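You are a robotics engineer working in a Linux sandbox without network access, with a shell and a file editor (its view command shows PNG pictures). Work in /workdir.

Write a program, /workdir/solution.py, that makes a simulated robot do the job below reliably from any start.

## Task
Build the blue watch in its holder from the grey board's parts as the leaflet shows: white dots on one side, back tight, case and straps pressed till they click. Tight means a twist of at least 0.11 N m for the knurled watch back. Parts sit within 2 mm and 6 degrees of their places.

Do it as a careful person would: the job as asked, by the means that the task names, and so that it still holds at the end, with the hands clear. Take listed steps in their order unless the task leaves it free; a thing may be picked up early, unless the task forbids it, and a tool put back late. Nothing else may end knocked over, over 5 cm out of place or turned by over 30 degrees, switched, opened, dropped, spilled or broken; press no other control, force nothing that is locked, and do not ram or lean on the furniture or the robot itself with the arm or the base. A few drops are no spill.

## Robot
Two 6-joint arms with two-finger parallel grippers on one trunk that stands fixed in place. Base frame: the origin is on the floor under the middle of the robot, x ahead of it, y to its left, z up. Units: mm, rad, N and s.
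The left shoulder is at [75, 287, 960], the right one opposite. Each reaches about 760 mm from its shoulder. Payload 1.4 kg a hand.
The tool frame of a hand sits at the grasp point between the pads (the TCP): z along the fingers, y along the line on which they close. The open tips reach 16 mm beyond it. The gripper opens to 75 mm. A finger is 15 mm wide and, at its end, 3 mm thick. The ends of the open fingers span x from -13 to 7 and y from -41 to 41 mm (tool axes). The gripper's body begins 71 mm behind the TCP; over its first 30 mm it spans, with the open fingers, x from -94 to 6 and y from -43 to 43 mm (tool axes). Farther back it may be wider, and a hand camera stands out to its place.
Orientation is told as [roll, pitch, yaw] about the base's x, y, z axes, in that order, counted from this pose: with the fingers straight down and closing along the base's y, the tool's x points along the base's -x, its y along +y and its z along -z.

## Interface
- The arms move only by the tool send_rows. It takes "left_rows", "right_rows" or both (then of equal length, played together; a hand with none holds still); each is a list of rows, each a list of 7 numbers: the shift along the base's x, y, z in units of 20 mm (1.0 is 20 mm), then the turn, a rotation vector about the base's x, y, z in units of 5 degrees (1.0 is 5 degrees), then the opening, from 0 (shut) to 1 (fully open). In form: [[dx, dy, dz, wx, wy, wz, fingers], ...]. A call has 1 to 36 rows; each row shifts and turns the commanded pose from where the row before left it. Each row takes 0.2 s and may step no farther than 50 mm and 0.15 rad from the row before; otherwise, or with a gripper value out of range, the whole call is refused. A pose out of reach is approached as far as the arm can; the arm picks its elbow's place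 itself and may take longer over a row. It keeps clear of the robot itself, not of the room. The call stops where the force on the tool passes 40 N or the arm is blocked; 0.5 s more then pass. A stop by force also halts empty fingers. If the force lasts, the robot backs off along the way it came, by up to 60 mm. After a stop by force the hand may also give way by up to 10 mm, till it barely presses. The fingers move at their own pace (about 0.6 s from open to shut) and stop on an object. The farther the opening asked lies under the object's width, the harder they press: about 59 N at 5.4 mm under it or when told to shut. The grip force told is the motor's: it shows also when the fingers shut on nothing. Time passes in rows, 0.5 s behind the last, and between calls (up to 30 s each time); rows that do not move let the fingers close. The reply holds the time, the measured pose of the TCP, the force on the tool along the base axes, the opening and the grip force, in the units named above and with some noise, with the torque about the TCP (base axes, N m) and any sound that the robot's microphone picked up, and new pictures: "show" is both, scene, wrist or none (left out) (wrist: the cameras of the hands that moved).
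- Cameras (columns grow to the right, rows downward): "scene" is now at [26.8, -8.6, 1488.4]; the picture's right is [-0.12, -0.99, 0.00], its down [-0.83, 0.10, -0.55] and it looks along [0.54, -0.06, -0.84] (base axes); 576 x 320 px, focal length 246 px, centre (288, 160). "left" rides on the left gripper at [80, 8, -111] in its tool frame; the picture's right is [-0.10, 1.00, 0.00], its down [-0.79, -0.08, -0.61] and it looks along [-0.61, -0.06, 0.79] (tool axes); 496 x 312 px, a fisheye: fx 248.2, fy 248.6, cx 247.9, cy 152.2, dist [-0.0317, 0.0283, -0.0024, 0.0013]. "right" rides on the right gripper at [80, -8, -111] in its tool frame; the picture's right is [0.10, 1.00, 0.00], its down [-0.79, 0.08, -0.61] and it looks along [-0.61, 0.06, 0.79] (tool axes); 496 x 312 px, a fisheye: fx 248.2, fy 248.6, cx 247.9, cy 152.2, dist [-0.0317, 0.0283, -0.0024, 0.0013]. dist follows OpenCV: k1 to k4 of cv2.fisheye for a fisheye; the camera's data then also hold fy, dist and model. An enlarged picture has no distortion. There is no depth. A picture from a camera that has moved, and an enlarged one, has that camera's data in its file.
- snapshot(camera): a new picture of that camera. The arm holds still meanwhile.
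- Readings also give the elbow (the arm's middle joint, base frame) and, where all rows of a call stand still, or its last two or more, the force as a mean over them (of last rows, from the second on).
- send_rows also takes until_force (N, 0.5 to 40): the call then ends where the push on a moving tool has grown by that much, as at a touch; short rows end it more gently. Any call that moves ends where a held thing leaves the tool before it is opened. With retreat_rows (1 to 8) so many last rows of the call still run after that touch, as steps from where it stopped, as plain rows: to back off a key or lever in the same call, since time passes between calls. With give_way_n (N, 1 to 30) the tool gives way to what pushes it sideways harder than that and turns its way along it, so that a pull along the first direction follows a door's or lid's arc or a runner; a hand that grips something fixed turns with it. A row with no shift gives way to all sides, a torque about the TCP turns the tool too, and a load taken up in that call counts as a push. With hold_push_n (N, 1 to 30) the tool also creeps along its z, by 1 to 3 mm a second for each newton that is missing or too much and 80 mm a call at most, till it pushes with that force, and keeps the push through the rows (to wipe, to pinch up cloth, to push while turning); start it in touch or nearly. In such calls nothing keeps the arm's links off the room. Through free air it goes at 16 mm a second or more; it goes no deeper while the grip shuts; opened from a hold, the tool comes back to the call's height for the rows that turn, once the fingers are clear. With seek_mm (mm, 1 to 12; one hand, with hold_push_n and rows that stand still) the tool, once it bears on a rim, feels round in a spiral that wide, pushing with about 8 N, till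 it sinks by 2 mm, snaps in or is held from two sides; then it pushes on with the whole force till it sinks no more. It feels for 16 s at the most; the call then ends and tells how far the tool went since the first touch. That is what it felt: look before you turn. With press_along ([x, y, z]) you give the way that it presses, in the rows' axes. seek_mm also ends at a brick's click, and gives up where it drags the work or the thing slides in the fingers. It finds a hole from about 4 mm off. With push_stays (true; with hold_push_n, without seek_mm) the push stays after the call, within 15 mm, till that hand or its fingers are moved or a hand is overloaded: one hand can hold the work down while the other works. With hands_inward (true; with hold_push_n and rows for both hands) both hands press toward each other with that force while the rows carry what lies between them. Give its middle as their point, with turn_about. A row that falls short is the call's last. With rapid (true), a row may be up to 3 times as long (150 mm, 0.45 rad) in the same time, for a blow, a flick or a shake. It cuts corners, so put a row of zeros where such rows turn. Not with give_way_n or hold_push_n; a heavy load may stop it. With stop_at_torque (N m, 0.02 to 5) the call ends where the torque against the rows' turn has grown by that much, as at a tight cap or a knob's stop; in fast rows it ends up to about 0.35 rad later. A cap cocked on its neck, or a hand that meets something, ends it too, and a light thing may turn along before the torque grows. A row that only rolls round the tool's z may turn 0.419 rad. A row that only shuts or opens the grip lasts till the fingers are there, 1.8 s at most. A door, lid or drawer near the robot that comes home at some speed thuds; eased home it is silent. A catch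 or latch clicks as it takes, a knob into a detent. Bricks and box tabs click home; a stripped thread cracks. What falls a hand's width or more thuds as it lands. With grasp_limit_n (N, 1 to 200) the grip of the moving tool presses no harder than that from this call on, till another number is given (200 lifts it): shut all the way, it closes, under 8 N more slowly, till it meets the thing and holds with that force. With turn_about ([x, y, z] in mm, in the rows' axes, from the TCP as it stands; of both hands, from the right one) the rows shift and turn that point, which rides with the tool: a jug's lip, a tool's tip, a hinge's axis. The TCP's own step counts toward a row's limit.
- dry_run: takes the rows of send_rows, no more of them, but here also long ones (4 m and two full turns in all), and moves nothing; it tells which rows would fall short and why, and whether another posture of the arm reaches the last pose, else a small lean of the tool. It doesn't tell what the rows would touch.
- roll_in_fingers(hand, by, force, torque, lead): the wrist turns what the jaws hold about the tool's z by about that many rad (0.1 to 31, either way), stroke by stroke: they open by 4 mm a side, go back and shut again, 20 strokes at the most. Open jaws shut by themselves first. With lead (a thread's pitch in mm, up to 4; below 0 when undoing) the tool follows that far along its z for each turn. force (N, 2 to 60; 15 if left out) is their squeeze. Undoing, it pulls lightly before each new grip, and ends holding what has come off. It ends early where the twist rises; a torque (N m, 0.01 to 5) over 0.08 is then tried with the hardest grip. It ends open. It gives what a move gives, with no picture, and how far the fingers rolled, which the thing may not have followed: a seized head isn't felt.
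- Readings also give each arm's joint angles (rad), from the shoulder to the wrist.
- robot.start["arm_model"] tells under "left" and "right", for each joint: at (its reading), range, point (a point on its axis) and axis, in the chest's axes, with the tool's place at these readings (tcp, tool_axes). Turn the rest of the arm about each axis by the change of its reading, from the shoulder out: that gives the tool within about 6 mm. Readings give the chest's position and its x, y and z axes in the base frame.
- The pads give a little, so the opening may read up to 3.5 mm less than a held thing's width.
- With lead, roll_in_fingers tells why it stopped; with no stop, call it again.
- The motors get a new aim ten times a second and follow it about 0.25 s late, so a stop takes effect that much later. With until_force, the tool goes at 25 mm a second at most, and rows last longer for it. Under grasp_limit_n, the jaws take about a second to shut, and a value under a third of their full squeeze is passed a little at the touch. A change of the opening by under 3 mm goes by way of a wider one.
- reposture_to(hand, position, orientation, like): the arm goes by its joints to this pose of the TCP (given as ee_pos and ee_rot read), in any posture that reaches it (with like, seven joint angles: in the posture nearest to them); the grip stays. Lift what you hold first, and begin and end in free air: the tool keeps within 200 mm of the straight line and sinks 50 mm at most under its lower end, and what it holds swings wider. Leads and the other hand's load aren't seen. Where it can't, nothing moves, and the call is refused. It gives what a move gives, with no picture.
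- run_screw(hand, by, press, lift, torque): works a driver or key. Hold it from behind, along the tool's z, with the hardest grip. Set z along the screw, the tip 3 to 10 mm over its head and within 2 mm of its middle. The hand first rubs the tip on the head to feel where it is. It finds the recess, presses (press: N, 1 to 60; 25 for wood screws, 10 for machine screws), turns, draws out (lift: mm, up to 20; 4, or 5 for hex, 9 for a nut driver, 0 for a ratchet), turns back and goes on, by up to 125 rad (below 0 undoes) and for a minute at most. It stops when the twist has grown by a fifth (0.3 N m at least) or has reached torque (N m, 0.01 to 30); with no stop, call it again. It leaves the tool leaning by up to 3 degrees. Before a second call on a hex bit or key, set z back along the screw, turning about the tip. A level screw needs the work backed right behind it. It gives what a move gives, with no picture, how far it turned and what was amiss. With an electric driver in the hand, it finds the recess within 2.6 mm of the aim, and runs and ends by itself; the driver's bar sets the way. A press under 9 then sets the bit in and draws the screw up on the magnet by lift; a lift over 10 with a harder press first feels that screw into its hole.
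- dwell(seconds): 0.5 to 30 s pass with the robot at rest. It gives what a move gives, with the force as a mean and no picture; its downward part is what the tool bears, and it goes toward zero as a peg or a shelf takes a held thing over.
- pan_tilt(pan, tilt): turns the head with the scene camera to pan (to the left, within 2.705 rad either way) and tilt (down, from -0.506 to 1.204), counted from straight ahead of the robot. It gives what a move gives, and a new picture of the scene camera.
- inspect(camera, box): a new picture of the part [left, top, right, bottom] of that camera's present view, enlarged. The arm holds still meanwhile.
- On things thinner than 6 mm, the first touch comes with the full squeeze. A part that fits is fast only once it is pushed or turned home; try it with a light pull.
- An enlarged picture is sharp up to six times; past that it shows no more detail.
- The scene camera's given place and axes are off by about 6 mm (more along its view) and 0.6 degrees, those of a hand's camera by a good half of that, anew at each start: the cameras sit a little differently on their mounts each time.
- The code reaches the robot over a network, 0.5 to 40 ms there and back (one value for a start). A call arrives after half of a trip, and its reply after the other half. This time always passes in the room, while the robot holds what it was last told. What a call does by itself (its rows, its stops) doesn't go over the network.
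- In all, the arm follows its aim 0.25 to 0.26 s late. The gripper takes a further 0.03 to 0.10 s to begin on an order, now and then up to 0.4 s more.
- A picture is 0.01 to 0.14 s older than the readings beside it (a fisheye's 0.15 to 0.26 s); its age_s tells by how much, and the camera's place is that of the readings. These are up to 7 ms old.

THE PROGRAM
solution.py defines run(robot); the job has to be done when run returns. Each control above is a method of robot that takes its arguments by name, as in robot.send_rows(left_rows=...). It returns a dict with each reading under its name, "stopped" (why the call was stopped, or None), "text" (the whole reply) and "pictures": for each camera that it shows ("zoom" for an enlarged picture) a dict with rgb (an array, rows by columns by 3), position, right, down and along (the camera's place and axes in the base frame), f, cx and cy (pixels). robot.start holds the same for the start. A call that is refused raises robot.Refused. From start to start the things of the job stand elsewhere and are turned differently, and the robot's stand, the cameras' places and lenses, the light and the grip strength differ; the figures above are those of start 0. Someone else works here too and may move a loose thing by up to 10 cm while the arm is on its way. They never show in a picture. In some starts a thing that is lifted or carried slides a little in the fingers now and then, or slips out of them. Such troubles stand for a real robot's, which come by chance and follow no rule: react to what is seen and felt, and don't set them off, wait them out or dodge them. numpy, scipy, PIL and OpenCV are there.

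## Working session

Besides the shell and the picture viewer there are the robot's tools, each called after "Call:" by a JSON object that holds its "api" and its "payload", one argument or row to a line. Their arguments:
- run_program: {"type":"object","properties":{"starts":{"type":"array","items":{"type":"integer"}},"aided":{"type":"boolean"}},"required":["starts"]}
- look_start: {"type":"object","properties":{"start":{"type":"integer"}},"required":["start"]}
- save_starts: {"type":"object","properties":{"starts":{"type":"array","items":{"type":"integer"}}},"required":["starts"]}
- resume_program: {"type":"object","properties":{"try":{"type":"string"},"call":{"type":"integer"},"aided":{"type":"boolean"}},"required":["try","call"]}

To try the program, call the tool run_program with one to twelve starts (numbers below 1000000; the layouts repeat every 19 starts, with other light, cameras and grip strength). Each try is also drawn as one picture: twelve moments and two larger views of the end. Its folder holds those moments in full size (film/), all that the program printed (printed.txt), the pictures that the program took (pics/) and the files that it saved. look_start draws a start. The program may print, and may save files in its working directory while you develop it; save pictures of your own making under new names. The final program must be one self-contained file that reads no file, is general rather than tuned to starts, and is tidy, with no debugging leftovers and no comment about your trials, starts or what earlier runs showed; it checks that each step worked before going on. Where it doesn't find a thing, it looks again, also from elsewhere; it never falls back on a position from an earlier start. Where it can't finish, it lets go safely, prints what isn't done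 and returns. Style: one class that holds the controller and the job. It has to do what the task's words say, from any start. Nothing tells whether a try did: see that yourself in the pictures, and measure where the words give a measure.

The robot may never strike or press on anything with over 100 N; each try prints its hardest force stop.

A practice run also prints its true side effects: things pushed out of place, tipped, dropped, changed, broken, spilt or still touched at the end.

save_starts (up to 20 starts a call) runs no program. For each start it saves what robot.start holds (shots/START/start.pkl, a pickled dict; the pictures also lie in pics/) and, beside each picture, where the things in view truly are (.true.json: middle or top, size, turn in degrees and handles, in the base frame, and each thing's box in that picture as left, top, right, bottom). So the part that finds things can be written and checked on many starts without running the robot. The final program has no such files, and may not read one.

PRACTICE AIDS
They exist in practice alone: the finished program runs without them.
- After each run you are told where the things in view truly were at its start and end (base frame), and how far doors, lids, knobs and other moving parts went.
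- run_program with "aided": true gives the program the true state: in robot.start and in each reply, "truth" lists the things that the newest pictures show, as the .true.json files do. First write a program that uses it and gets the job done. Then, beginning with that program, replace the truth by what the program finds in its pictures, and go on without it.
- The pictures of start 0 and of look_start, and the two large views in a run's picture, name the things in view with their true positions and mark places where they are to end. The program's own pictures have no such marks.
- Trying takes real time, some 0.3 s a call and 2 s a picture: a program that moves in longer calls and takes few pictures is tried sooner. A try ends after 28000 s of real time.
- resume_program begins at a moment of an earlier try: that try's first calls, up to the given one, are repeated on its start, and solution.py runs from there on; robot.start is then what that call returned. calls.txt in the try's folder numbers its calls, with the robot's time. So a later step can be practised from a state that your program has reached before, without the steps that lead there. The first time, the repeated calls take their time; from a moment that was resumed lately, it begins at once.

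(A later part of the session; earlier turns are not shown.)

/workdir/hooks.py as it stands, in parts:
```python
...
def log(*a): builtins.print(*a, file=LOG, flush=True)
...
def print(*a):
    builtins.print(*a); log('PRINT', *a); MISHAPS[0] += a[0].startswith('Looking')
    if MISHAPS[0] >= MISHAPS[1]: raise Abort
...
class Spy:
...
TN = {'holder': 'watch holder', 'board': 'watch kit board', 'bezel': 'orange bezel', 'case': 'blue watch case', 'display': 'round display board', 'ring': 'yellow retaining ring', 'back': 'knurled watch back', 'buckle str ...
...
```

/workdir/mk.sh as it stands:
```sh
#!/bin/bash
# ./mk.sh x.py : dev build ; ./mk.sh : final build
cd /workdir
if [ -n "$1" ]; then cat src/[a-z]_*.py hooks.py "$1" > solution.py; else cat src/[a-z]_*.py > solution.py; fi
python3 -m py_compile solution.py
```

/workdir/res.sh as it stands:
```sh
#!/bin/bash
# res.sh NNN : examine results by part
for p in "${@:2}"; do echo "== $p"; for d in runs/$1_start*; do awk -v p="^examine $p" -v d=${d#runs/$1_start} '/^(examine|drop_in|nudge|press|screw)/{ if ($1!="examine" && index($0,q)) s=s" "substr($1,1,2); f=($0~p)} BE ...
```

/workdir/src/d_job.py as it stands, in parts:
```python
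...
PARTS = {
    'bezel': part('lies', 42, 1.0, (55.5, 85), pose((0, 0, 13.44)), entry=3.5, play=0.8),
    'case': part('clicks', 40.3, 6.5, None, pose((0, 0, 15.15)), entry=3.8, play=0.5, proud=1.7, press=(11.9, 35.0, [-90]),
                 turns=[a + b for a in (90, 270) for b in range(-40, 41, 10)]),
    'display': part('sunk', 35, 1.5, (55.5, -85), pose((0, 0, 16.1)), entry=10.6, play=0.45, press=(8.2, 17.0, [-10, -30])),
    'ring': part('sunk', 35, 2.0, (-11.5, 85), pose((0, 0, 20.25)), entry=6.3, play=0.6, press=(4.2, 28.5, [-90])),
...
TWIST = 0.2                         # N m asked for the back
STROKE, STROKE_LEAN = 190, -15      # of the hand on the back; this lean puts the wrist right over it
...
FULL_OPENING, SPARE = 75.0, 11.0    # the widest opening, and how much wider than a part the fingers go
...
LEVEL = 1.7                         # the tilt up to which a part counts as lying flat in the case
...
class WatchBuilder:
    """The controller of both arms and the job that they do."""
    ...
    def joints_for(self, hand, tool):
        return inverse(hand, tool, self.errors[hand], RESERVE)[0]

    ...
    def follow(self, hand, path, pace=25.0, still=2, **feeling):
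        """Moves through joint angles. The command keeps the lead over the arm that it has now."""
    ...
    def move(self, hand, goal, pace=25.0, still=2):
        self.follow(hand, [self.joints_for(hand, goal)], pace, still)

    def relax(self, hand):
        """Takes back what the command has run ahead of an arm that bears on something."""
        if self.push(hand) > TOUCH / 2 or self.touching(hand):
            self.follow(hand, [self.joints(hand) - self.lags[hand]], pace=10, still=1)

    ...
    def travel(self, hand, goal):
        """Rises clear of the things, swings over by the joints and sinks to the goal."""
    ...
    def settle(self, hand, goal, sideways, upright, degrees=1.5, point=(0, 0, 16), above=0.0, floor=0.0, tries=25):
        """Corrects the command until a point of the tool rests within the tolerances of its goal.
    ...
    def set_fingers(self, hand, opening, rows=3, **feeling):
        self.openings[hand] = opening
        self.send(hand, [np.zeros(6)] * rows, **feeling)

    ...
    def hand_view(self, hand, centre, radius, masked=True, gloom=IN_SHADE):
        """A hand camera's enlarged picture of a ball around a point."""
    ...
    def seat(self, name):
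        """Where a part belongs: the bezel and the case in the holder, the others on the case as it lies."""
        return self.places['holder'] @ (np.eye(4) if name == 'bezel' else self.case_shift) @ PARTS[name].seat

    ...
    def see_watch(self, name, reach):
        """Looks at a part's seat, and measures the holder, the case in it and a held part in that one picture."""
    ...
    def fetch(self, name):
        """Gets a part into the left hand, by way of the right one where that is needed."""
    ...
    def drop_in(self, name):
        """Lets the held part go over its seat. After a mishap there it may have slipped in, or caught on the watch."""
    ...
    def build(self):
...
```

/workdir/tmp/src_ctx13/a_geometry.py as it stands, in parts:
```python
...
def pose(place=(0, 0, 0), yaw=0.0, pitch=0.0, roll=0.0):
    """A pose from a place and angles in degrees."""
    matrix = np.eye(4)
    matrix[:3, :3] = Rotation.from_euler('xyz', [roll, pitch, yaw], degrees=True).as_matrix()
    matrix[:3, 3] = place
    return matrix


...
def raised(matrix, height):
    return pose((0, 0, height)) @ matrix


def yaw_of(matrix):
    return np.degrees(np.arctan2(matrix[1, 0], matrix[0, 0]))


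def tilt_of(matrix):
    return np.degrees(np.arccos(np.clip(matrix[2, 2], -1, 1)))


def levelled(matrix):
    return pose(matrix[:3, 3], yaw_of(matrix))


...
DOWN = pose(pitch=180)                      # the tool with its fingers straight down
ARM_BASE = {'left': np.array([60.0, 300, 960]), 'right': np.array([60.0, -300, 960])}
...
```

```bash
cd /workdir; ./res.sh 046 display | cut -c1-330; for d in runs/046_start*; do echo -n "${d#runs/046_start}: "; grep "^  turned" $d/dev.txt | awk '{printf "%s ", $2}'; echo; done; awk '/^drop_in back/{f=1} /^mount buckle/{f=0} f' runs/046_start67/dev.txt | grep -v "search\|TRUTH" | cut -c1-170
```

```text
== display
58: dr F[0.2 0.6 1.4 -1.4 1.7 0.4]  F[0.1 0.3 1.4 -3.1 3.3 -0.1]  T[-0.5 0. 0.2 0.4 -0. 0.4] 
62: dr F[-0.2 0.4 0.4 0.3 -0.3 3.1]  nu pr F[-0.1 0.5 0.4 0.4 -0.2 2.8]  nu pr F[-0.1 0.5 0.4 0.4 -0.2 1.7] 
63: dr T[0.4 -0. 0.2 0.3 -0.2 0.1] 
64: dr F[0.3 -0.1 0.4 0.4 -0.2 -7.1]  nu pr F[0.1 0.1 0.3 0.4 -0. 3.2]  nu pr F[-0.2 0.4 0.4 0.4 -0.1 2.5]  nu pr F[-0.2 0.4 0.3 0.4 0. 2.1]  nu pr F[-0.3 0.4 0.4 0.4 -0.1 1.9] 
65: dr F[-0.1 -0.4 1.3 5.2 -2.1 0.8]  F[-0.4 -0.2 0.3 0.5 -0. 5.8]  nu pr F[-0.4 0.1 0.3 0.2 0.2 2.8]  nu pr F[-0.4 0.1 0.4 0.1 0.2 2. ] 
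66: dr F[-0.2 0.4 0.4 0.4 -0.1 2.5]  nu pr T[-0.2 0.4 0.4 0.4 -0.3 -0.7] 
67: dr F[-0.3 -0.2 0.3 0.4 -0.2 3.3]  nu pr F[-0.1 -0. 0.3 0.4 -0.3 1.8] 
68: dr F[-0.2 -0.4 1.3 3.8 -4.1 -1. ]  F[-0.3 -0.2 0.3 0.1 -0.3 9.1]  nu pr T[-0.1 0.4 0.3 0.2 -0.5 -0.1] 
69: dr F[-0.2 -0.2 0.3 0.3 -0. 2.6]  nu pr F[0.1 -0.4 0.4 0.4 0. 2.7]  nu pr F[-0.3 -0.2 0.4 0.3 0. 2.6]  nu pr F[-0.4 -0.1 0.4 0.2 -0. 2.3]  nu pr T[-0.4 0.1 0.4 0.2 -0.2 -0.6] 
73: dr T[-0.1 0.4 0.3 0.3 -0.2 -0.5] 
76: dr F[0.4 0.2 0.3 0.4 -0.1 2.3]  nu pr T[-0.2 0.4 0.3 0.3 -0.2 1.1] 
79: dr T[0.4 0.1 0.3 0.3 -0.3 1. ] 
58: 190 47 190 115 1 2 
62: 190 190 158 3 1 
63: 190 190 150 12 1 
64: 190 28 190 32 81 22 0 2 
65: 190 190 162 1 1 
66: 190 44 190 112 8 0 
67: 190 190 155 4 3 
68: 61 190 59 37 71 54 62 5 2 
69: 190 190 146 11 6 1 
73: 42 190 51 45 190 13 8 1 
76: 190 36 52 37 190 33 3 2 
79: 190 190 163 1 0 
drop_in back @call 516 t=792.1 real 1192
  seen [-0.12 -2.21 21.96  0.42  1.47  0.02] case [0.01 0.12 0.  ] rpy[ 0.   0.  -0.1]
  settle False in 1: miss [ 1.41 -2.8   4.41 -0.57 -0.59 -0.26] F -0.2
  seen [-1.84  2.21  4.3   0.24  1.2   0.18] case [0.03 0.17 0.  ] rpy[ 0.   0.  -0.2]
  settle False in 1: miss [ 0.11 -1.91  4.07 -0.07 -1.08  1.25] F 0.1
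  seen [-0.84  2.66  4.37  0.22  0.96 -1.15] case [0.01 0.18 0.  ] rpy[ 0.   0.  -0.2]
  settle True in 4: miss [-0.34 -0.08 -0.82  0.87 -0.39  0.71] F -0.7
  seen [ 1.22 -0.13 10.43 -0.2   0.26 -0.95] case [0.06 0.15 0.  ] rpy[ 0.   0.  -0.1]
  settle True in 2: miss [-0.39  0.29 -0.87  0.32 -0.35  0.27] F 0.2
  seen [ 0.55  0.46 10.09 -0.2   0.59 -0.12] case [0.05 0.16 0.  ] rpy[ 0.   0.  -0.1]
  settle True in 1: miss [ 0.01 -0.53 -0.93  0.23 -0.75 -0.11] F -0.3
  seen [ 0.41  0.45 10.18 -0.13  0.61  0.03] case [0.06 0.17 0.  ] rpy[ 0.   0.  -0.1]
  release [405.99 116.69 816.59] rpy[-0.1  0.6  0.5] F -0.3
  moved in release [ 0.   0.1  0.1 -0.   0.   0.1]
examine back @call 536 t=816.0 real 1242
  seen  case [0.24 0.17 0.  ] rpy[ 0.   0.  -0.2]
  seen  case [0.21 0.25 0.  ] rpy[ 0.   0.  -0.2]
  RESULT True [ 0.  -0.1  1.1 -0.1 -0.2  0. ] true None
screw @call 551 t=834.3 real 1265
stroke @call 551 t=834.3 real 1265
  seen  case [0.25 0.1  0.  ] rpy[0. 0. 0.]
  settle True in 1: miss [ 0.06 -0.92  0.76 -0.43 -0.33  0.03] F 0.7
  seen  case [0.23 0.28 0.  ] rpy[0.  0.  0.1]
  settle True in 7: miss [-0.01  0.43 -0.01  0.12 -0.33 -0.04] F 0.6
  twist [-0.05, 0.03, 0.02] 40.4 56.5
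  turned 190 {'holder': [], 'case': [], 'display': [], 'back': []}
stroke @call 569 t=866.9 real 1314
  seen  case [ 0.18 -0.32  0.  ] rpy[ 0.   0.  -0.3]
  settle True in 1: miss [-0.94  0.1   0.16  0.18 -0.58  0.12] F 0.5
  seen  case [ 0.16 -0.31  0.  ] rpy[ 0.   0.  -0.2]
  settle True in 8: miss [ 0.27 -0.14 -0.45  0.7  -0.03  0.  ] F -0.4
  twist [-0.05, 0.0, 0.0] 40.1 55.8
  turned 190 {'holder': [], 'case': [], 'display': [], 'back': []}
stroke @call 587 t=899.7 real 1374
  seen  case [-0.01 -0.89  0.  ] rpy[ 0.   0.  -0.7]
  settle True in 3: miss [ 0.12 -0.37 -0.44 -0.15  0.01 -0.18] F 0.2
  seen  case [-0.03 -0.66  0.  ] rpy[ 0.   0.  -0.6]
  settle True in 14: miss [ 0.5  -0.44  0.69 -0.24  0.08  0.12] F -1.0
  twist [0.01, 0.05, 0.03] 40.4 56.6
  call 614 send_rows t=940.5 stopped: stopped in row 29 (left hand): the torque grew by the amount asked; the commanded pose is now the measured one {'stopped in row 29 (
  turned 155 {'holder': [], 'case': [], 'display': [], 'back': []}
stroke @call 615 t=942.4 real 1431
  seen  case [-0.3  -0.47  0.  ] rpy[0.  0.  0.4]
  settle True in 2: miss [ 0.56 -0.01  1.49 -0.97 -0.9   0.08] F 0.2
  seen  case [-0.32 -0.29  0.  ] rpy[0.  0.  0.3]
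  settle True in 5: miss [ 0.04 -0.49  0.34 -0.46  0.22 -0.4 ] F 0.0
  twist [-0.03, 0.01, -0.2] 39.9 56.1
  call 635 send_rows t=967.3 stopped: stopped in row 4 (left hand): the torque grew by the amount asked; the commanded pose is now the measured one {'stopped in row 4 (le
  turned 4 {'holder': [], 'case': [], 'display': [], 'back': []}
stroke @call 636 t=969.2 real 1458
  seen  case [0.07 0.4  0.  ] rpy[0.  0.  0.7]
  settle True in 13: miss [0.14 0.06 0.77 0.32 0.6  0.4 ] F -0.3
  seen  case [0.04 0.43 0.  ] rpy[0.  0.  0.7]
  settle True in 5: miss [-0.36  0.02  0.37 -0.16  0.24  0.02] F -0.3
  twist [-0.03, 0.03, 0.03] 40.3 55.6
  call 664 send_rows t=997.0 stopped: stopped in row 4 (left hand): the torque grew by the amount asked; the commanded pose is now the measured one {'stopped in row 4 (le
  turned 3 {'holder': [], 'case': [], 'display': [], 'back': []}
examine back @call 665 t=999.0 real 1488
  seen  case [-0.35  0.15  0.  ] rpy[ 0.   0.  -0.1]
  seen  case [-0.36  0.23  0.  ] rpy[0.  0.  0.1]
  RESULT True [ 0.  -0.1 -0.  -0.2 -0.3  0. ] true None
```

```bash
cd /workdir && cat t58.py; for f in $(grep -l "turned.*'display': (\[" runs/0[34]*/dev.txt); do echo "$f"; grep "^  turned" $f | sed -E "s/.*turned ([0-9-]+).*'case': \((\[[^]]*\]), ([-0-9.]+).*'display': \((\[[^]]*\]), ([-0-9.]+).*/\1:c\3,d\5/" | tr '\n' ' ' | cut -c1-300; echo; done 2>/dev/null | head -60
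```

```text
"""display yaw: as examined, and as seen once the ring is in; truth where logged"""
from vz import *
import re, multiprocessing as mp
def one(d):
    L = open(d + '/dev.txt').read(); s = d[6:].replace('_start', '.').ljust(6)
    res = re.findall(r'^examine display.*?RESULT \w+ \[(.*?)\]', L, re.S | re.M)
    if not res: return s
    s += f' examined {float(res[-1].split()[-1]):5.1f}'
    m = re.search(r'^examine ring.*?\[(\d+), (\d+)\] search ring', L, re.S | re.M)
    if m:
        views = []
        for n in m.groups():
            v, rec = load(d[5:], int(n)); views.append(v)
        r = [x for x in rec if x['name'] == 'ring'][0]; oth = {k: w for k, w in r['others']}; seat = oth.pop('display')
        w, sc = search(views, SHAPES['display'], [seat @ pose(yaw=y) for y in (-10, 0, 10)], 1.5, (1, 1, 1, 1, 1, 2), [(SHAPES[k], w) for k, w in oth.items()] + [(SHAPES['ring'], r['where'])], 1)
        s += f' under ring {(difference(w, seat) * [1, 1, 1, 57, 57, 57]).round(1)} {sc:.2f}'
    t = re.findall(r"(TRUTH|turned).*?'case': \((?:\d+, )?\[.*?\], (\S+?),.*?'display': \((?:\d+, )?\[.*?\], (\S+?),", L)
    return s + ' true ' + ' '.join(f'{k[0]}{float(b) - float(a):.0f}' for k, a, b in t)
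if __name__ == '__main__':
    with mp.Pool() as p: print('\n'.join(p.map(one, sorted(sum((glob.glob(f'runs/{k}_start*') for k in sys.argv[1:]), [])))))
runs/038_start0/dev.txt
190:c-91.0,d-89.0 190:c-91.0,d-90.0 162:c-90.0,d-90.0 1:c-91.0,d-92.0 

runs/038_start14/dev.txt
190:c-91.0,d-89.0 190:c-90.0,d-88.0 149:c-90.0,d-87.0 10:c-90.0,d-87.0 

runs/038_start3/dev.txt
190:c-91.0,d-104.0 190:c-91.0,d-105.0 32:c-91.0,d-104.0 98:c-89.0,d-102.0 24:c-90.0,d-102.0 

runs/038_start4/dev.txt
190:c-91.0,d-89.0 190:c-90.0,d-89.0 154:c-90.0,d-89.0 5:c-89.0,d-87.0 

runs/038_start5/dev.txt
57:c-89.0,d-90.0 25:c-89.0,d-90.0 21:c-90.0,d-89.0 190:c-91.0,d-91.0 190:c-91.0,d-91.0 49:c-90.0,d-91.0 3:c-89.0,d-90.0 

runs/038_start8/dev.txt
190:c-91.0,d-89.0 190:c-90.0,d-86.0 12:c-89.0,d-86.0 143:c-90.0,d-85.0 4:c-90.0,d-85.0 

runs/040_start11/dev.txt
190:c-91.0,d-90.0 190:c-91.0,d-89.0 163:c-90.0,d-89.0 1:c-90.0,d-90.0 1:c-90.0,d-89.0 

runs/040_start12/dev.txt
190:c-91.0,d-88.0 190:c-91.0,d-88.0 155:c-90.0,d-88.0 8:c-91.0,d-89.0 2:c-90.0,d-89.0 

runs/040_start13/dev.txt
190:c-91.0,d-91.0 32:c-91.0,d-92.0 190:c-91.0,d-93.0 127:c-90.0,d-93.0 4:c-91.0,d-93.0 1:c-91.0,d-91.0 

runs/040_start16/dev.txt
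190:c-91.0,d-91.0 13:c-91.0,d-91.0 190:c-91.0,d-91.0 143:c-90.0,d-90.0 8:c-90.0,d-91.0 2:c-91.0,d-91.0 

runs/040_start17/dev.txt
190:c-91.0,d-90.0 190:c-91.0,d-91.0 151:c-89.0,d-90.0 9:c-90.0,d-90.0 2:c-90.0,d-90.0 

runs/040_start18/dev.txt
190:c-91.0,d-92.0 190:c-91.0,d-92.0 163:c-91.0,d-92.0 0:c-90.0,d-92.0 2:c-91.0,d-93.0 

runs/040_start3/dev.txt
190:c-91.0,d-89.0 190:c-90.0,d-88.0 52:c-89.0,d-87.0 37:c-89.0,d-88.0 8:c-90.0,d-88.0 48:c-90.0,d-88.0 6:c-89.0,d-87.0 5:c-89.0,d-88.0 

runs/040_start6/dev.txt
190:c-91.0,d-91.0 20:c-89.0,d-90.0 190:c-91.0,d-91.0 19:c-89.0,d-90.0 123:c-91.0,d-91.0 2:c-91.0,d-92.0 1:c-91.0,d-94.0 1:c-91.0,d-95.0 0:c-91.0,d-95.0 

runs/040_start7/dev.txt
190:c-91.0,d-93.0 190:c-91.0,d-91.0 42:c-90.0,d-90.0 31:c-90.0,d-90.0 87:c-90.0,d-90.0 1:c-90.0,d-90.0 2:c-89.0,d-90.0 

runs/040_start9/dev.txt
190:c-91.0,d-88.0 190:c-91.0,d-88.0 153:c-89.0,d-86.0 10:c-91.0,d-87.0 1:c-90.0,d-87.0 

runs/041_start0/dev.txt
41:c-90.0,d-90.0 190:c-91.0,d-92.0 40:c-89.0,d-90.0 190:c-91.0,d-91.0 73:c-89.0,d-89.0 6:c-90.0,d-92.0 1:c-91.0,d-94.0 

runs/041_start10/dev.txt
28:c-90.0,d-88.0 190:c-91.0,d-89.0 190:c-91.0,d-89.0 132:c-91.0,d-89.0 0:c-91.0,d-89.0 2:c-91.0,d-88.0 

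runs/041_start14/dev.txt
190:c-91.0,d-89.0 190:c-91.0,d-89.0 162:c-91.0,d-89.0 0:c-90.0,d-89.0 1:c-90.0,d-89.0 

runs/041_start15/dev.txt
190:c-91.0,d-89.0 190:c-91.0,d-91.0 56:c-89.0,d-89.0 27:c-89.0,d-88.0 21:c-91.0,d-89.0 45:c-90.0,d-88.0 11:c-91.0,d-90.0 1:c-90.0,d-89.0 2:c-91.0,d-90.0 0:c-90.0,d-89.0 
```

```bash
cd /workdir && timeout 500 python3 t58.py 040 041 046 2>&1 | cut -c1-200
```

```text
40.10  examined  -1.6 under ring [ 0.1 -0.2  0.3  0.3  0.1 -1.2] 1.96 true T-1 T-1
40.11  examined  -0.5 under ring [-0.4  0.4  0.2  0.4  0.1 -0.5] 1.95 true T0 T0 t1 t2 t1 t0 t1 T1 T1 T1 T1 T1
40.12  examined   1.9 under ring [0.4 0.2 0.3 0.5 0.1 1.9] 1.97 true T3 T3 t3 t3 t2 t2 t1 T1 T1 T2 T2 T2
40.13  examined  -0.4 under ring [-0.2  0.4  0.4  0.3  0.1 -0.2] 1.88 true T1 T1 t0 t-1 t-2 t-3 t-2 t0 T0 T0 T-1 T0 T0
40.15 
40.16  examined   0.1 under ring [-0.2  0.3  0.3  0.5  0.1  0.3] 1.98 true T1 T1 t0 t0 t0 t0 t-1 t0 T0 T0 T0
40.17  examined   0.9 under ring [-0.   0.1  0.3  0.5  0.2  0.8] 1.86 true T2 T1 t1 t0 t-1 t0 t0 T0 T0 T0 T0 T0
40.18  examined  -1.3 under ring [-0.1  0.4  0.4  0.3  0.1 -1.3] 1.85 true T-1 T-1 t-1 t-1 t-1 t-2 t-2 T-2 T-2 T-2 T-2 T-2
40.3   examined   1.7 under ring [ 0.7  0.6  0.8 -0.3  0.6  2.3] 1.83 true T2 T2 t2 t2 t2 t1 t2 t2 t2 t1 T1 T1 T2 T2 T2
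40.6   examined   0.4 under ring [0.4 0.2 0.2 0.1 0.3 1.8] 1.83 true T1 T2 t0 t-1 t0 t-1 t0 t-1 t-3 T-3 t-4 t-4 T-4 T-4 T-4 T-4 T-4
40.7   examined  -2.4 under ring [-0.6  0.3  0.4  0.3  0.  -2.7] 1.96 true T-2 T-2 t-2 t0 t0 t0 t0 t0 t-1 T-1 T-1 T0 T-1 T-1
40.9   examined   2.0 under ring [0.  0.4 0.3 0.2 0.2 1.7] 1.94 true T2 T2 t3 t3 t3 t4 t3 T3 T3 T3
41.0   examined  -1.6 under ring [-0.1 -0.1  0.2  0.4  0.1 -1.6] 1.85 true T-1 T-1 t0 t-1 t-1 t0 t0 t-2 t-3 T-3 T-3 T-3 T-3 T-3
41.1  
41.10  examined   0.8 under ring [-0.2 -0.3  0.2  0.4  0.3  1.3] 1.93 true T1 T2 t2 t2 t2 t2 t2 t3 T3 T3 T3 T3 T3
41.14  examined   0.2 under ring [-0.5  0.1  0.3  0.3  0.2  0.4] 1.84 true T1 T1 t2 t2 t2 t1 t1 T1 T1 T1 T1 T1
41.15  examined   1.0 under ring [-0.  -0.4  0.2  0.5  0.3  1.1] 1.97 true T2 T2 t2 t0 t0 t1 t2 t2 t1 t1 T1 t1 t1 T1 T1 T1 T1 T1
41.16  examined   1.1 under ring [0.4 0.3 0.3 0.2 0.1 1. ] 1.97 true T2 T2 t2 t2 t2 t1 t2 t1 t1 t0 t0 T0 T0 T0 T0 T0
41.17  examined  -0.9 under ring [-0.5 -0.   0.3  0.5  0.  -2.1] 1.87 true T-1 T-2 t-1 t0 t0 t0 t-1 t-1 T-1 T-1 T-1 T-1 T-1
41.2   examined   1.9 under ring [-0.2  0.5  0.1  0.5  0.3  2.5] 1.70 true T3 T3 t2 t3 t3 t2 t2 t1 T1 T1 T1 T1 T1
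41.4   examined  -0.2 under ring [-0.1 -0.1  0.3  0.3  0.3 -0.4] 1.99 true T0 T0 t0 t0 t1 t0 t0 T0 T0 T0 T0 T0
41.5   examined  -2.0 under ring [-0.6  0.   0.3  0.2  0.  -2.3] 1.81 true T-2 T-2 t-1 t0 t1 t1 t1 T1 T1 T1 T2 T2
41.8   examined   0.2 under ring [-0.4 -0.1  0.2  0.2  0.2  0.2] 1.99 true T1 T1 t1 t1 t1 t1 t1 T1 T1 T1 T1 T1
41.9   examined   0.2 under ring [-0.1 -0.4  0.3  0.3  0.1  0.2] 1.91 true T1 T1 t1 t0 t1 t2 t3 t4 t2 T2 T2 T2 T2 T2
46.58  examined   0.4 under ring [-0.5  0.   0.2  0.4  0.3  0.4] 1.96 true 
46.62  examined   1.7 under ring [-0.1  0.5  0.3  0.5  0.1  1.6] 1.94 true 
46.63  examined   0.1 under ring [ 0.4 -0.1  0.2  0.2  0.1 -0.1] 1.97 true 
46.64  examined   1.9 under ring [-0.3  0.4  0.3  0.5  0.2  2. ] 1.94 true 
46.65  examined   2.0 under ring [-0.4  0.2  0.3  0.5  0.3  2.2] 1.79 true 
46.66  examined  -0.7 under ring [-0.6  0.   0.4  0.3  0.1 -2.3] 1.95 true 
46.67  examined   1.8 under ring [-0.1 -0.1  0.2  0.4  0.2  1.8] 2.00 true 
46.68  examined  -0.1 under ring [-0.3  0.4  0.3  0.1  0.1 -0.3] 1.96 true 
46.69  examined  -0.6 under ring [-0.4  0.1  0.3  0.3 -0.1 -0.6] 1.83 true 
46.73  examined  -0.5 under ring [-0.1  0.3  0.2  0.5  0.1 -0.5] 1.93 true 
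46.76  examined   1.1 under ring [-0.2  0.3  0.2  0.3  0.2  1.1] 1.79 true 
46.79  examined   1.0 under ring [0.4 0.1 0.2 0.4 0.1 0.9] 1.87 true 
```

```bash
cd /workdir && cat > x13.py <<'EOF'


def state(b, tag, look=True):
    if look: b.hand_view('left', b.seat('back')[:3, 3], 62)
    n = b.robot.n
    log('  ST', tag, *[(TRUTH[TN[k]][2] if TN[k] in TRUTH and TRUTH[TN[k]][0] == n else 'nan') for k in ('case', 'display', 'ring', 'back')], b.reply['left_width'], b.reply['left_grasp_force'], b.reply['left_ft_torque'][2], b.reply['t'])
def stroke2(self, gentle, way=-1):
    bearing = np.degrees(np.arctan2(*(self.seat('back')[:3, 3] - ARM_BASE['left'])[1::-1]))
    tool = pose((0, 0, 3.6), bearing - way * STROKE / 2 - yaw_of(self.seat('back')), STROKE_LEAN) @ DOWN @ pose((-1.5, 0, -16))
    self.openings['left'] = PARTS['back'].width + SPARE
    self.travel('left', raised(self.seat('back') @ tool, 14))
    self.see_watch('back', 12); state(self, 'above', False)
    self.settle('left', raised(self.seat('back') @ tool, 3), 1, 1.5)
    self.see_watch('back', 5)
    self.settle('left', self.seat('back') @ tool, 0.7, 0.8, 1.0)
    self.relax('left')
    log('  STROKE', int(gentle), way)
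    if gentle:
        self.set_fingers('left', 0.0, 3, grasp_limit_n=4); log('   w', self.reply['left_width'], self.reply['left_grasp_force'], self.reply['t'])
        for _ in range(4):
            if self.reply['left_width'] < 42.5: break
            self.set_fingers('left', 0.0, 2, grasp_limit_n=4); log('   w', self.reply['left_width'], self.reply['left_grasp_force'], self.reply['t'])
        self.set_fingers('left', 0.0, 2, grasp_limit_n=200)
    else: self.set_fingers('left', 0.0, grasp_limit_n=200)
    state(self, 'closed')
    start, centre = self.tool('left'), pose(self.seat('back')[:3, 3])
    path = [self.joints_for('left', centre @ pose(yaw=way * turn) @ inv(centre) @ start) for turn in np.linspace(0, STROKE, 34)]
    self.follow('left', path, still=1, hold_push_n=3, press_along=[0, 0, -1], **(dict(stop_at_torque=TWIST) if way < 0 else {}))
    turned, stop = (yaw_of(start @ inv(self.tool('left'))) + 60) % 360 - 60, str(self.reply['stopped'])
    state(self, 'turned')
    if gentle:
        for f in (12, 2): self.set_fingers('left', 0.0, 2, grasp_limit_n=f); log('   eased', self.reply['left_width'], self.reply['left_grasp_force'], self.reply['left_ft_torque'][2])
        self.set_fingers('left', PARTS['back'].width + SPARE, 2)
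    self.openings['left'] = PARTS['back'].width + SPARE
    self.move('left', raised(self.tool('left'), 20), pace=5)
    turned = turned if 'torque' in stop else STROKE
    log('  DID', round(turned)); return turned
def screw2(b, gentle):
    turns = []
    while len(turns) < 12 and (len(turns) < 2 or turns[-2] > 15 or turns[-1] > 6): turns.append(stroke2(b, gentle))
def run(robot):
    b = WatchBuilder(Spy(robot)); b.todo = b.todo[:4]; b.withdraw = lambda: None
    in_seat = b.in_seat; b.in_seat = lambda name, where, f, c: in_seat(name, levelled(where) @ pose(yaw=-yaw_of(where) + yaw_of(b.seat(name))) if name == 'display' and tilt_of(where) < LEVEL else where, f, c)
    try:
        b.build(); b.todo = ['back']; b.fetch('back'); b.drop_in('back')
        g = int(abs(b.places['board'][1, 3]) * 100) % 2
        screw2(b, g)
        while True:
            g = 1 - g
            stroke2(b, g, 1); screw2(b, g)
    except RuntimeError as e: builtins.print('mishap', e); log('MISHAP', e)
    except Abort: builtins.print('dev abort'); log('ABORT')
LIMIT[0] = 1500
EOF
./mk.sh x13.py
```

```text
(no output)
```

Call:
{"api": "run_program", "payload": {
  "starts": [67,62,64,6,9,55,56,61],
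  "aided": true
}}

```text
start 67: the program ran to its end; ended at 1502 s after 1083 calls; force stops 0; side effects: none; picture: runs/047_start67/film.png
truly, at the start (base frame, mm): orange bezel middle [512.0, -148.0, 797.0], turned -89.0 degrees; round display board middle [516.0, -318.0, 798.0], turned -89.0 degrees; yellow retaining ring middle [445.0, -149.0, 797.0], turned -89.0 degrees; blue watch case middle [356.0, -219.0, 791.0], turned -62.0 degrees; knurled watch back middle [447.0, -224.0, 798.0], turned -89.0 degrees; buckle strap middle [449.0, -309.0, 797.0], turned -89.0 degrees; holed strap middle [398.0, -263.0, 797.0], turned 91.0 degrees; watch holder middle [410.0, 110.0, 793.0], turned -90.0 degrees; watch kit board middle [459.0, -234.0, 787.0], turned -89.0 degrees; watch leaflet middle [582.0, 220.0, 913.0], turned -94.0 degrees; circuit board middle [635.0, -255.0, 790.0], turned -55.0 degrees; open watch head middle [635.0, -255.0, 789.0], turned -90.0 degrees; case back middle [630.0, -320.0, 785.0], turned -90.0 degrees; circuit board middle [640.0, -200.0, 790.0], turned -90.0 degrees; open watch head middle [640.0, -200.0, 789.0], turned -90.0 degrees; smudged case back middle [630.0, -368.0, 785.0], turned -90.0 degrees
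truly, at the end (base frame, mm): orange bezel middle [410.0, 110.0, 798.0], turned -175.0 degrees; round display board middle [410.0, 110.0, 802.0], turned -88.0 degrees; yellow retaining ring middle [410.0, 110.0, 804.0], turned 169.0 degrees; blue watch case middle [410.0, 110.0, 803.0], turned -90.0 degrees; knurled watch back middle [410.0, 110.0, 810.0], turned -172.0 degrees; buckle strap middle [449.0, -309.0, 797.0], turned -89.0 degrees; holed strap middle [398.0, -263.0, 797.0], turned 91.0 degrees; watch holder middle [410.0, 110.0, 793.0], turned -90.0 degrees; watch leaflet middle [582.0, 220.0, 913.0], turned -94.0 degrees; watch kit board middle [459.0, -234.0, 787.0], turned -89.0 degrees; antistatic brush middle [669.0, -125.0, 786.0], turned 0.0 degrees; circuit board middle [640.0, -200.0, 790.0], turned -90.0 degrees; open watch head middle [640.0, -200.0, 789.0], turned -90.0 degrees; circuit board middle [635.0, -255.0, 790.0], turned -55.0 degrees; open watch head middle [635.0, -255.0, 789.0], turned -90.0 degrees; bottom gift box lid middle [831.0, 11.0, 834.0], turned to -0.0 degrees (shut 0.0, open 150.0)
truly, parts that move: test jig power switch slides from 0 (shut) to 12 (open) mm: 0 at the start, 0 to 0 on the way, 0 at the end; top gift box lid turns from 0 (shut) to 150 (open) degrees: -0 at the start, -0 to -0 on the way, -0 at the end; bottom gift box lid turns from 0 (shut) to 150 (open) degrees: -0 at the start, -0 to -0 on the way, -0 at the end
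The watch is built.
dev abort

start 62: the program ran to its end; ended at 1501 s after 997 calls; force stops 0; side effects: none; picture: runs/047_start62/film.png
truly, at the start (base frame, mm): orange bezel middle [557.0, -149.0, 797.0], turned -90.0 degrees; round display board middle [556.0, -319.0, 798.0], turned -90.0 degrees; yellow retaining ring middle [490.0, -148.0, 797.0], turned -90.0 degrees; blue watch case middle [414.0, -341.0, 792.0], turned 103.0 degrees; knurled watch back middle [489.0, -223.0, 798.0], turned -90.0 degrees; buckle strap middle [489.0, -307.0, 797.0], turned -90.0 degrees; holed strap middle [439.0, -260.0, 797.0], turned 90.0 degrees; watch kit board middle [501.0, -233.0, 787.0], turned -90.0 degrees; watch holder middle [460.0, 110.0, 793.0], turned -90.0 degrees; circuit board middle [685.0, -255.0, 790.0], turned -55.0 degrees; open watch head middle [685.0, -255.0, 789.0], turned -90.0 degrees; circuit board middle [690.0, -200.0, 790.0], turned -90.0 degrees; case back middle [680.0, -320.0, 785.0], turned -90.0 degrees; open watch head middle [690.0, -200.0, 789.0], turned -90.0 degrees; watch leaflet middle [671.0, 178.0, 913.0], turned -95.0 degrees; smudged case back middle [680.0, -368.0, 785.0], turned -90.0 degrees
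truly, at the end (base frame, mm): orange bezel middle [460.0, 110.0, 798.0], turned -149.0 degrees; round display board middle [460.0, 110.0, 802.0], turned -92.0 degrees; blue watch case middle [460.0, 110.0, 803.0], turned -90.0 degrees; knurled watch back middle [460.0, 110.0, 810.0], turned -165.0 degrees; buckle strap middle [489.0, -307.0, 797.0], turned -90.0 degrees; holed strap middle [439.0, -260.0, 797.0], turned 90.0 degrees; watch holder middle [460.0, 110.0, 793.0], turned -90.0 degrees; watch leaflet middle [671.0, 178.0, 913.0], turned -95.0 degrees; watch kit board middle [501.0, -233.0, 787.0], turned -90.0 degrees; antistatic brush middle [719.0, -125.0, 786.0], turned 0.0 degrees; circuit board middle [690.0, -200.0, 790.0], turned -90.0 degrees; open watch head middle [690.0, -200.0, 789.0], turned -90.0 degrees; circuit board middle [873.0, 91.0, 795.0], turned -90.0 degrees; watch case middle [874.0, 86.0, 786.0], turned 16.0 degrees; circuit board middle [685.0, -255.0, 790.0], turned -55.0 degrees; open watch head middle [685.0, -255.0, 789.0], turned -90.0 degrees
truly, parts that move: top gift box lid turns from 0 (shut) to 150 (open) degrees: -0 at the start, -0 to -0 on the way, -0 at the end; test jig power switch slides from 0 (shut) to 12 (open) mm: 0 at the start, 0 to 0 on the way, 0 at the end
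Looking again, since the case is not where it was.
The watch is built.
dev abort

start 64: the program ran to its end; ended at 1501 s after 1030 calls; force stops 0; side effects: none; picture: runs/047_start64/film.png
truly, at the start (base frame, mm): orange bezel middle [556.0, -96.0, 797.0], turned -91.0 degrees; round display board middle [553.0, -266.0, 798.0], turned -91.0 degrees; blue watch case middle [570.0, -437.0, 786.0], turned 37.0 degrees; knurled watch back middle [488.0, -170.0, 798.0], turned -91.0 degrees; buckle strap middle [486.0, -254.0, 797.0], turned -91.0 degrees; holed strap middle [437.0, -206.0, 797.0], turned 89.0 degrees; watch holder middle [460.0, 110.0, 793.0], turned -90.0 degrees; watch kit board middle [499.0, -180.0, 787.0], turned -91.0 degrees; watch leaflet middle [641.0, 193.0, 913.0], turned -87.0 degrees; circuit board middle [685.0, -255.0, 790.0], turned -55.0 degrees; open watch head middle [685.0, -255.0, 789.0], turned -90.0 degrees; case back middle [680.0, -320.0, 785.0], turned -90.0 degrees; circuit board middle [690.0, -200.0, 790.0], turned -90.0 degrees; open watch head middle [690.0, -200.0, 789.0], turned -90.0 degrees; smudged case back middle [680.0, -368.0, 785.0], turned -90.0 degrees
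truly, at the end (base frame, mm): orange bezel middle [460.0, 110.0, 798.0], turned -179.0 degrees; round display board middle [460.0, 110.0, 802.0], turned -92.0 degrees; blue watch case middle [460.0, 110.0, 803.0], turned -89.0 degrees; knurled watch back middle [460.0, 110.0, 810.0], turned 116.0 degrees; buckle strap middle [486.0, -254.0, 797.0], turned -91.0 degrees; holed strap middle [437.0, -206.0, 797.0], turned 89.0 degrees; watch holder middle [460.0, 110.0, 793.0], turned -90.0 degrees; watch leaflet middle [641.0, 193.0, 913.0], turned -87.0 degrees; watch kit board middle [499.0, -180.0, 787.0], turned -91.0 degrees; antistatic brush middle [719.0, -125.0, 786.0], turned 0.0 degrees; circuit board middle [690.0, -200.0, 790.0], turned -90.0 degrees; open watch head middle [690.0, -200.0, 789.0], turned -90.0 degrees; watch case middle [874.0, 86.0, 786.0], turned 16.0 degrees; circuit board middle [685.0, -255.0, 790.0], turned -55.0 degrees; open watch head middle [685.0, -255.0, 789.0], turned -90.0 degrees; bottom gift box lid middle [881.0, 11.0, 834.0], turned to -0.0 degrees (shut 0.0, open 150.0)
truly, parts that move: top gift box lid turns from 0 (shut) to 150 (open) degrees: -0 at the start, -0 to -0 on the way, -0 at the end; bottom gift box lid turns from 0 (shut) to 150 (open) degrees: -0 at the start, -0 to -0 on the way, -0 at the end
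Looking again, since the left hand missed the case.
The watch is built.
dev abort

start 6: the program ran to its end; ended at 1507 s after 1033 calls; force stops 0; side effects: wa case is still touched; wa back is still touched; picture: runs/047_start6/film.png
truly, at the start (base frame, mm): orange bezel middle [528.0, -136.0, 797.0], turned -90.0 degrees; round display board middle [529.0, -306.0, 798.0], turned -90.0 degrees; yellow retaining ring middle [461.0, -137.0, 797.0], turned -90.0 degrees; blue watch case middle [463.0, -427.0, 786.0], turned 135.0 degrees; knurled watch back middle [462.0, -212.0, 798.0], turned -90.0 degrees; buckle strap middle [462.0, -296.0, 797.0], turned -90.0 degrees; holed strap middle [412.0, -249.0, 797.0], turned 90.0 degrees; watch holder middle [410.0, 60.0, 793.0], turned -90.0 degrees; watch leaflet middle [623.0, 175.0, 913.0], turned -88.0 degrees; watch kit board middle [474.0, -222.0, 787.0], turned -90.0 degrees
truly, at the end (base frame, mm): orange bezel middle [410.0, 59.0, 798.0], turned -101.0 degrees; round display board middle [410.0, 59.0, 802.0], turned -92.0 degrees; yellow retaining ring middle [410.0, 59.0, 804.0], turned 12.0 degrees; blue watch case middle [410.0, 59.0, 803.0], turned -89.0 degrees; knurled watch back middle [410.0, 59.0, 810.0], turned -132.0 degrees; buckle strap middle [462.0, -296.0, 797.0], turned -90.0 degrees; holed strap middle [412.0, -249.0, 797.0], turned 90.0 degrees; watch holder middle [410.0, 60.0, 793.0], turned -90.0 degrees; watch leaflet middle [623.0, 175.0, 913.0], turned -88.0 degrees; watch kit board middle [474.0, -222.0, 787.0], turned -90.0 degrees; antistatic brush middle [669.0, -175.0, 786.0], turned 0.0 degrees; circuit board middle [640.0, -250.0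, 790.0], turned -90.0 degrees; open watch head middle [640.0, -250.0, 789.0], turned -90.0 degrees; circuit board middle [823.0, 41.0, 795.0], turned -90.0 degrees; watch case middle [824.0, 36.0, 786.0], turned 16.0 degrees; watch case middle [829.0, 80.0, 786.0], turned -10.0 degrees
truly, parts that move: test jig power switch slides from 0 (shut) to 12 (open) mm: 0 at the start, 0 to 0 on the way, 0 at the end; test jig erase button slides from 0 (shut) to 2 (open) mm: -0 at the start, -0 to -0 on the way, -0 at the end; bottom gift box lid turns from 0 (shut) to 150 (open) degrees: -0 at the start, -0 to -0 on the way, -0 at the end; test jig test button slides from 0 (shut) to 2 (open) mm: -0 at the start, -0 to -0 on the way, -0 at the end; top gift box lid turns from 0 (shut) to 150 (open) degrees: -0 at the start, -0 to -0 on the way, -0 at the end
Looking again, since the case is not where it was.
Looking again, since the case slipped out of the right hand.
The watch is built.
dev abort

start 9: the program ran to its end; ended at 1504 s after 1096 calls; force stops 0; side effects: wa back is still touched; picture: runs/047_start9/film.png
truly, at the start (base frame, mm): orange bezel middle [565.0, -126.0, 797.0], turned -85.0 degrees; round display board middle [579.0, -295.0, 798.0], turned -85.0 degrees; blue watch case middle [421.0, -284.0, 791.0], turned 58.0 degrees; knurled watch back middle [505.0, -206.0, 798.0], turned -85.0 degrees; buckle strap middle [511.0, -290.0, 797.0], turned -85.0 degrees; holed strap middle [458.0, -247.0, 797.0], turned 95.0 degrees; watch holder middle [460.0, 110.0, 793.0], turned -90.0 degrees; watch kit board middle [517.0, -215.0, 787.0], turned -85.0 degrees; watch leaflet middle [643.0, 165.0, 913.0], turned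 -80.0 degrees; case back middle [680.0, -320.0, 785.0], turned -90.0 degrees; circuit board middle [685.0, -255.0, 790.0], turned -55.0 degrees; open watch head middle [685.0, -255.0, 789.0], turned -90.0 degrees; circuit board middle [690.0, -200.0, 790.0], turned -90.0 degrees; open watch head middle [690.0, -200.0, 789.0], turned -90.0 degrees
truly, at the end (base frame, mm): orange bezel middle [460.0, 110.0, 798.0], turned -60.0 degrees; round display board middle [460.0, 110.0, 802.0], turned -92.0 degrees; blue watch case middle [460.0, 110.0, 803.0], turned -89.0 degrees; knurled watch back middle [460.0, 110.0, 811.0], turned -156.0 degrees; buckle strap middle [511.0, -290.0, 797.0], turned -85.0 degrees; holed strap middle [458.0, -247.0, 797.0], turned 95.0 degrees; watch holder middle [460.0, 110.0, 793.0], turned -90.0 degrees; watch leaflet middle [643.0, 165.0, 913.0], turned -80.0 degrees; watch kit board middle [517.0, -215.0, 787.0], turned -85.0 degrees; antistatic brush middle [719.0, -125.0, 786.0], turned 0.0 degrees; circuit board middle [690.0, -200.0, 790.0], turned -90.0 degrees; open watch head middle [690.0, -200.0, 789.0], turned -90.0 degrees; watch case middle [874.0, 86.0, 786.0], turned 16.0 degrees; circuit board middle [685.0, -255.0, 790.0], turned -55.0 degrees; open watch head middle [685.0, -255.0, 789.0], turned -90.0 degrees; bottom gift box lid middle [881.0, 11.0, 834.0], turned to -0.0 degrees (shut 0.0, open 150.0)
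truly, parts that move: top gift box lid turns from 0 (shut) to 150 (open) degrees: -0 at the start, -0 to -0 on the way, -0 at the end; bottom gift box lid turns from 0 (shut) to 150 (open) degrees: -0 at the start, -0 to -0 on the way, -0 at the end
The watch is built.
dev abort

start 55: the program ran to its end; ended at 1501 s after 1121 calls; force stops 0; side effects: none; picture: runs/047_start55/film.png
truly, at the start (base frame, mm): orange bezel middle [505.0, 6.0, 797.0], turned -91.0 degrees; round display board middle [504.0, -164.0, 798.0], turned -91.0 degrees; yellow retaining ring middle [438.0, 7.0, 797.0], turned -91.0 degrees; blue watch case middle [354.0, -10.0, 792.0], turned -22.0 degrees; knurled watch back middle [438.0, -68.0, 798.0], turned -91.0 degrees; buckle strap middle [437.0, -153.0, 797.0], turned -91.0 degrees; holed strap middle [387.0, -105.0, 797.0], turned 89.0 degrees; watch holder middle [410.0, 210.0, 793.0], turned -90.0 degrees; watch kit board middle [449.0, -79.0, 787.0], turned -91.0 degrees; watch leaflet middle [620.0, 333.0, 913.0], turned -96.0 degrees; press ram middle [680.0, -565.0, 883.0], slid to 0.0 (shut 0.0, open 42.0)
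truly, at the end (base frame, mm): orange bezel middle [410.0, 210.0, 798.0], turned -120.0 degrees; round display board middle [410.0, 210.0, 802.0], turned -77.0 degrees; yellow retaining ring middle [410.0, 210.0, 804.0], turned 113.0 degrees; blue watch case middle [410.0, 210.0, 803.0], turned -91.0 degrees; knurled watch back middle [410.0, 210.0, 810.0], turned 47.0 degrees; buckle strap middle [437.0, -153.0, 797.0], turned -91.0 degrees; holed strap middle [387.0, -105.0, 797.0], turned 89.0 degrees; watch holder middle [410.0, 210.0, 793.0], turned -90.0 degrees; watch leaflet middle [620.0, 333.0, 913.0], turned -96.0 degrees; watch kit board middle [449.0, -79.0, 787.0], turned -91.0 degrees; antistatic brush middle [669.0, -25.0, 786.0], turned 0.0 degrees; circuit board middle [640.0, -100.0, 790.0], turned -90.0 degrees; open watch head middle [640.0, -100.0, 789.0], turned -90.0 degrees; circuit board middle [635.0, -155.0, 790.0], turned -55.0 degrees; open watch head middle [635.0, -155.0, 789.0], turned -90.0 degrees; bottom gift box lid middle [831.0, 111.0, 834.0], turned to -0.0 degrees (shut 0.0, open 150.0)
truly, parts that move: press ram slides from 0 (shut) to 42 (open) mm: 0 at the start, 0 to 0 on the way, 0 at the end; test jig power switch slides from 0 (shut) to 12 (open) mm: 0 at the start, 0 to 0 on the way, 0 at the end; bottom gift box lid turns from 0 (shut) to 150 (open) degrees: -0 at the start, -0 to -0 on the way, -0 at the end; top gift box lid turns from 0 (shut) to 150 (open) degrees: -0 at the start, -0 to -0 on the way, -0 at the end; press lever turns from 0 (shut) to 90 (open) degrees: -0 at the start, -0 to -0 on the way, -0 at the end
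The watch is built.
dev abort

start 56: the program ran to its end; ended at 1501 s after 1129 calls; force stops 0; side effects: none; picture: runs/047_start56/film.png
truly, at the start (base frame, mm): orange bezel middle [531.0, -13.0, 797.0], turned -95.0 degrees; round display board middle [515.0, -183.0, 798.0], turned -95.0 degrees; yellow retaining ring middle [464.0, -7.0, 797.0], turned -95.0 degrees; blue watch case middle [368.0, -112.0, 791.0], turned -132.0 degrees; knurled watch back middle [457.0, -82.0, 798.0], turned -95.0 degrees; buckle strap middle [450.0, -166.0, 797.0], turned -95.0 degrees; holed strap middle [404.0, -114.0, 797.0], turned 85.0 degrees; watch holder middle [410.0, 210.0, 793.0], turned -90.0 degrees; watch kit board middle [468.0, -93.0, 787.0], turned -95.0 degrees; watch leaflet middle [605.0, 321.0, 913.0], turned -92.0 degrees; circuit board middle [635.0, -155.0, 790.0], turned -55.0 degrees; open watch head middle [635.0, -155.0, 789.0], turned -90.0 degrees; circuit board middle [640.0, -100.0, 790.0], turned -90.0 degrees; case back middle [630.0, -220.0, 785.0], turned -90.0 degrees; open watch head middle [640.0, -100.0, 789.0], turned -90.0 degrees; smudged case back middle [630.0, -268.0, 785.0], turned -90.0 degrees
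truly, at the end (base frame, mm): orange bezel middle [410.0, 210.0, 798.0], turned -148.0 degrees; round display board middle [410.0, 210.0, 802.0], turned -88.0 degrees; blue watch case middle [410.0, 210.0, 803.0], turned -90.0 degrees; knurled watch back middle [410.0, 210.0, 810.0], turned 45.0 degrees; buckle strap middle [450.0, -166.0, 797.0], turned -95.0 degrees; holed strap middle [405.0, -114.0, 797.0], turned 85.0 degrees; watch holder middle [410.0, 210.0, 793.0], turned -90.0 degrees; watch leaflet middle [605.0, 321.0, 913.0], turned -92.0 degrees; watch kit board middle [468.0, -93.0, 787.0], turned -95.0 degrees; antistatic brush middle [669.0, -25.0, 786.0], turned 0.0 degrees; circuit board middle [640.0, -100.0, 790.0], turned -90.0 degrees; open watch head middle [640.0, -100.0, 789.0], turned -90.0 degrees; circuit board middle [635.0, -155.0, 790.0], turned -55.0 degrees; open watch head middle [635.0, -155.0, 789.0], turned -90.0 degrees; bottom gift box middle [834.0, 110.0, 807.0], turned -94.0 degrees; middle gift box middle [839.0, 109.0, 863.0], turned -94.0 degrees
truly, parts that move: top gift box lid turns from 0 (shut) to 150 (open) degrees: -0 at the start, -0 to -0 on the way, -0 at the end; press ram slides from 0 (shut) to 42 (open) mm: 0 at the start, 0 to 0 on the way, 0 at the end
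The watch is built.
dev abort

start 61: the program ran to its end; ended at 1500 s after 1090 calls; force stops 0; side effects: wa back is still touched; picture: runs/047_start61/film.png
truly, at the start (base frame, mm): orange bezel middle [494.0, -42.0, 797.0], turned -80.0 degrees; round display board middle [522.0, -210.0, 798.0], turned -80.0 degrees; yellow retaining ring middle [428.0, -53.0, 797.0], turned -80.0 degrees; blue watch case middle [362.0, -53.0, 792.0], turned 144.0 degrees; knurled watch back middle [440.0, -127.0, 798.0], turned -80.0 degrees; buckle strap middle [454.0, -211.0, 797.0], turned -80.0 degrees; holed strap middle [397.0, -172.0, 797.0], turned 100.0 degrees; watch holder middle [410.0, 210.0, 793.0], turned -90.0 degrees; watch kit board middle [454.0, -135.0, 787.0], turned -80.0 degrees
truly, at the end (base frame, mm): orange bezel middle [410.0, 210.0, 798.0], turned -135.0 degrees; yellow retaining ring middle [411.0, 210.0, 804.0], turned -137.0 degrees; blue watch case middle [410.0, 210.0, 803.0], turned -91.0 degrees; knurled watch back middle [410.0, 210.0, 810.0], turned -91.0 degrees; buckle strap middle [454.0, -211.0, 797.0], turned -80.0 degrees; holed strap middle [397.0, -172.0, 797.0], turned 100.0 degrees; watch holder middle [410.0, 210.0, 793.0], turned -90.0 degrees; watch leaflet middle [606.0, 335.0, 913.0], turned -81.0 degrees; watch kit board middle [454.0, -135.0, 787.0], turned -80.0 degrees; antistatic brush middle [669.0, -25.0, 786.0], turned 0.0 degrees; circuit board middle [640.0, -100.0, 790.0], turned -90.0 degrees; open watch head middle [640.0, -100.0, 789.0], turned -90.0 degrees; circuit board middle [635.0, -155.0, 790.0], turned -55.0 degrees; open watch head middle [635.0, -155.0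, 789.0], turned -90.0 degrees; bottom gift box middle [834.0, 110.0, 807.0], turned -94.0 degrees; middle gift box middle [839.0, 109.0, 863.0], turned -94.0 degrees
truly, parts that move: bottom gift box lid turns from 0 (shut) to 150 (open) degrees: -0 at the start, -0 to -0 on the way, -0 at the end; top gift box lid turns from 0 (shut) to 150 (open) degrees: -0 at the start, -0 to -0 on the way, -0 at the end; press ram slides from 0 (shut) to 42 (open) mm: 0 at the start, 0 to 0 on the way, 0 at the end
The watch is built.
dev abort
```

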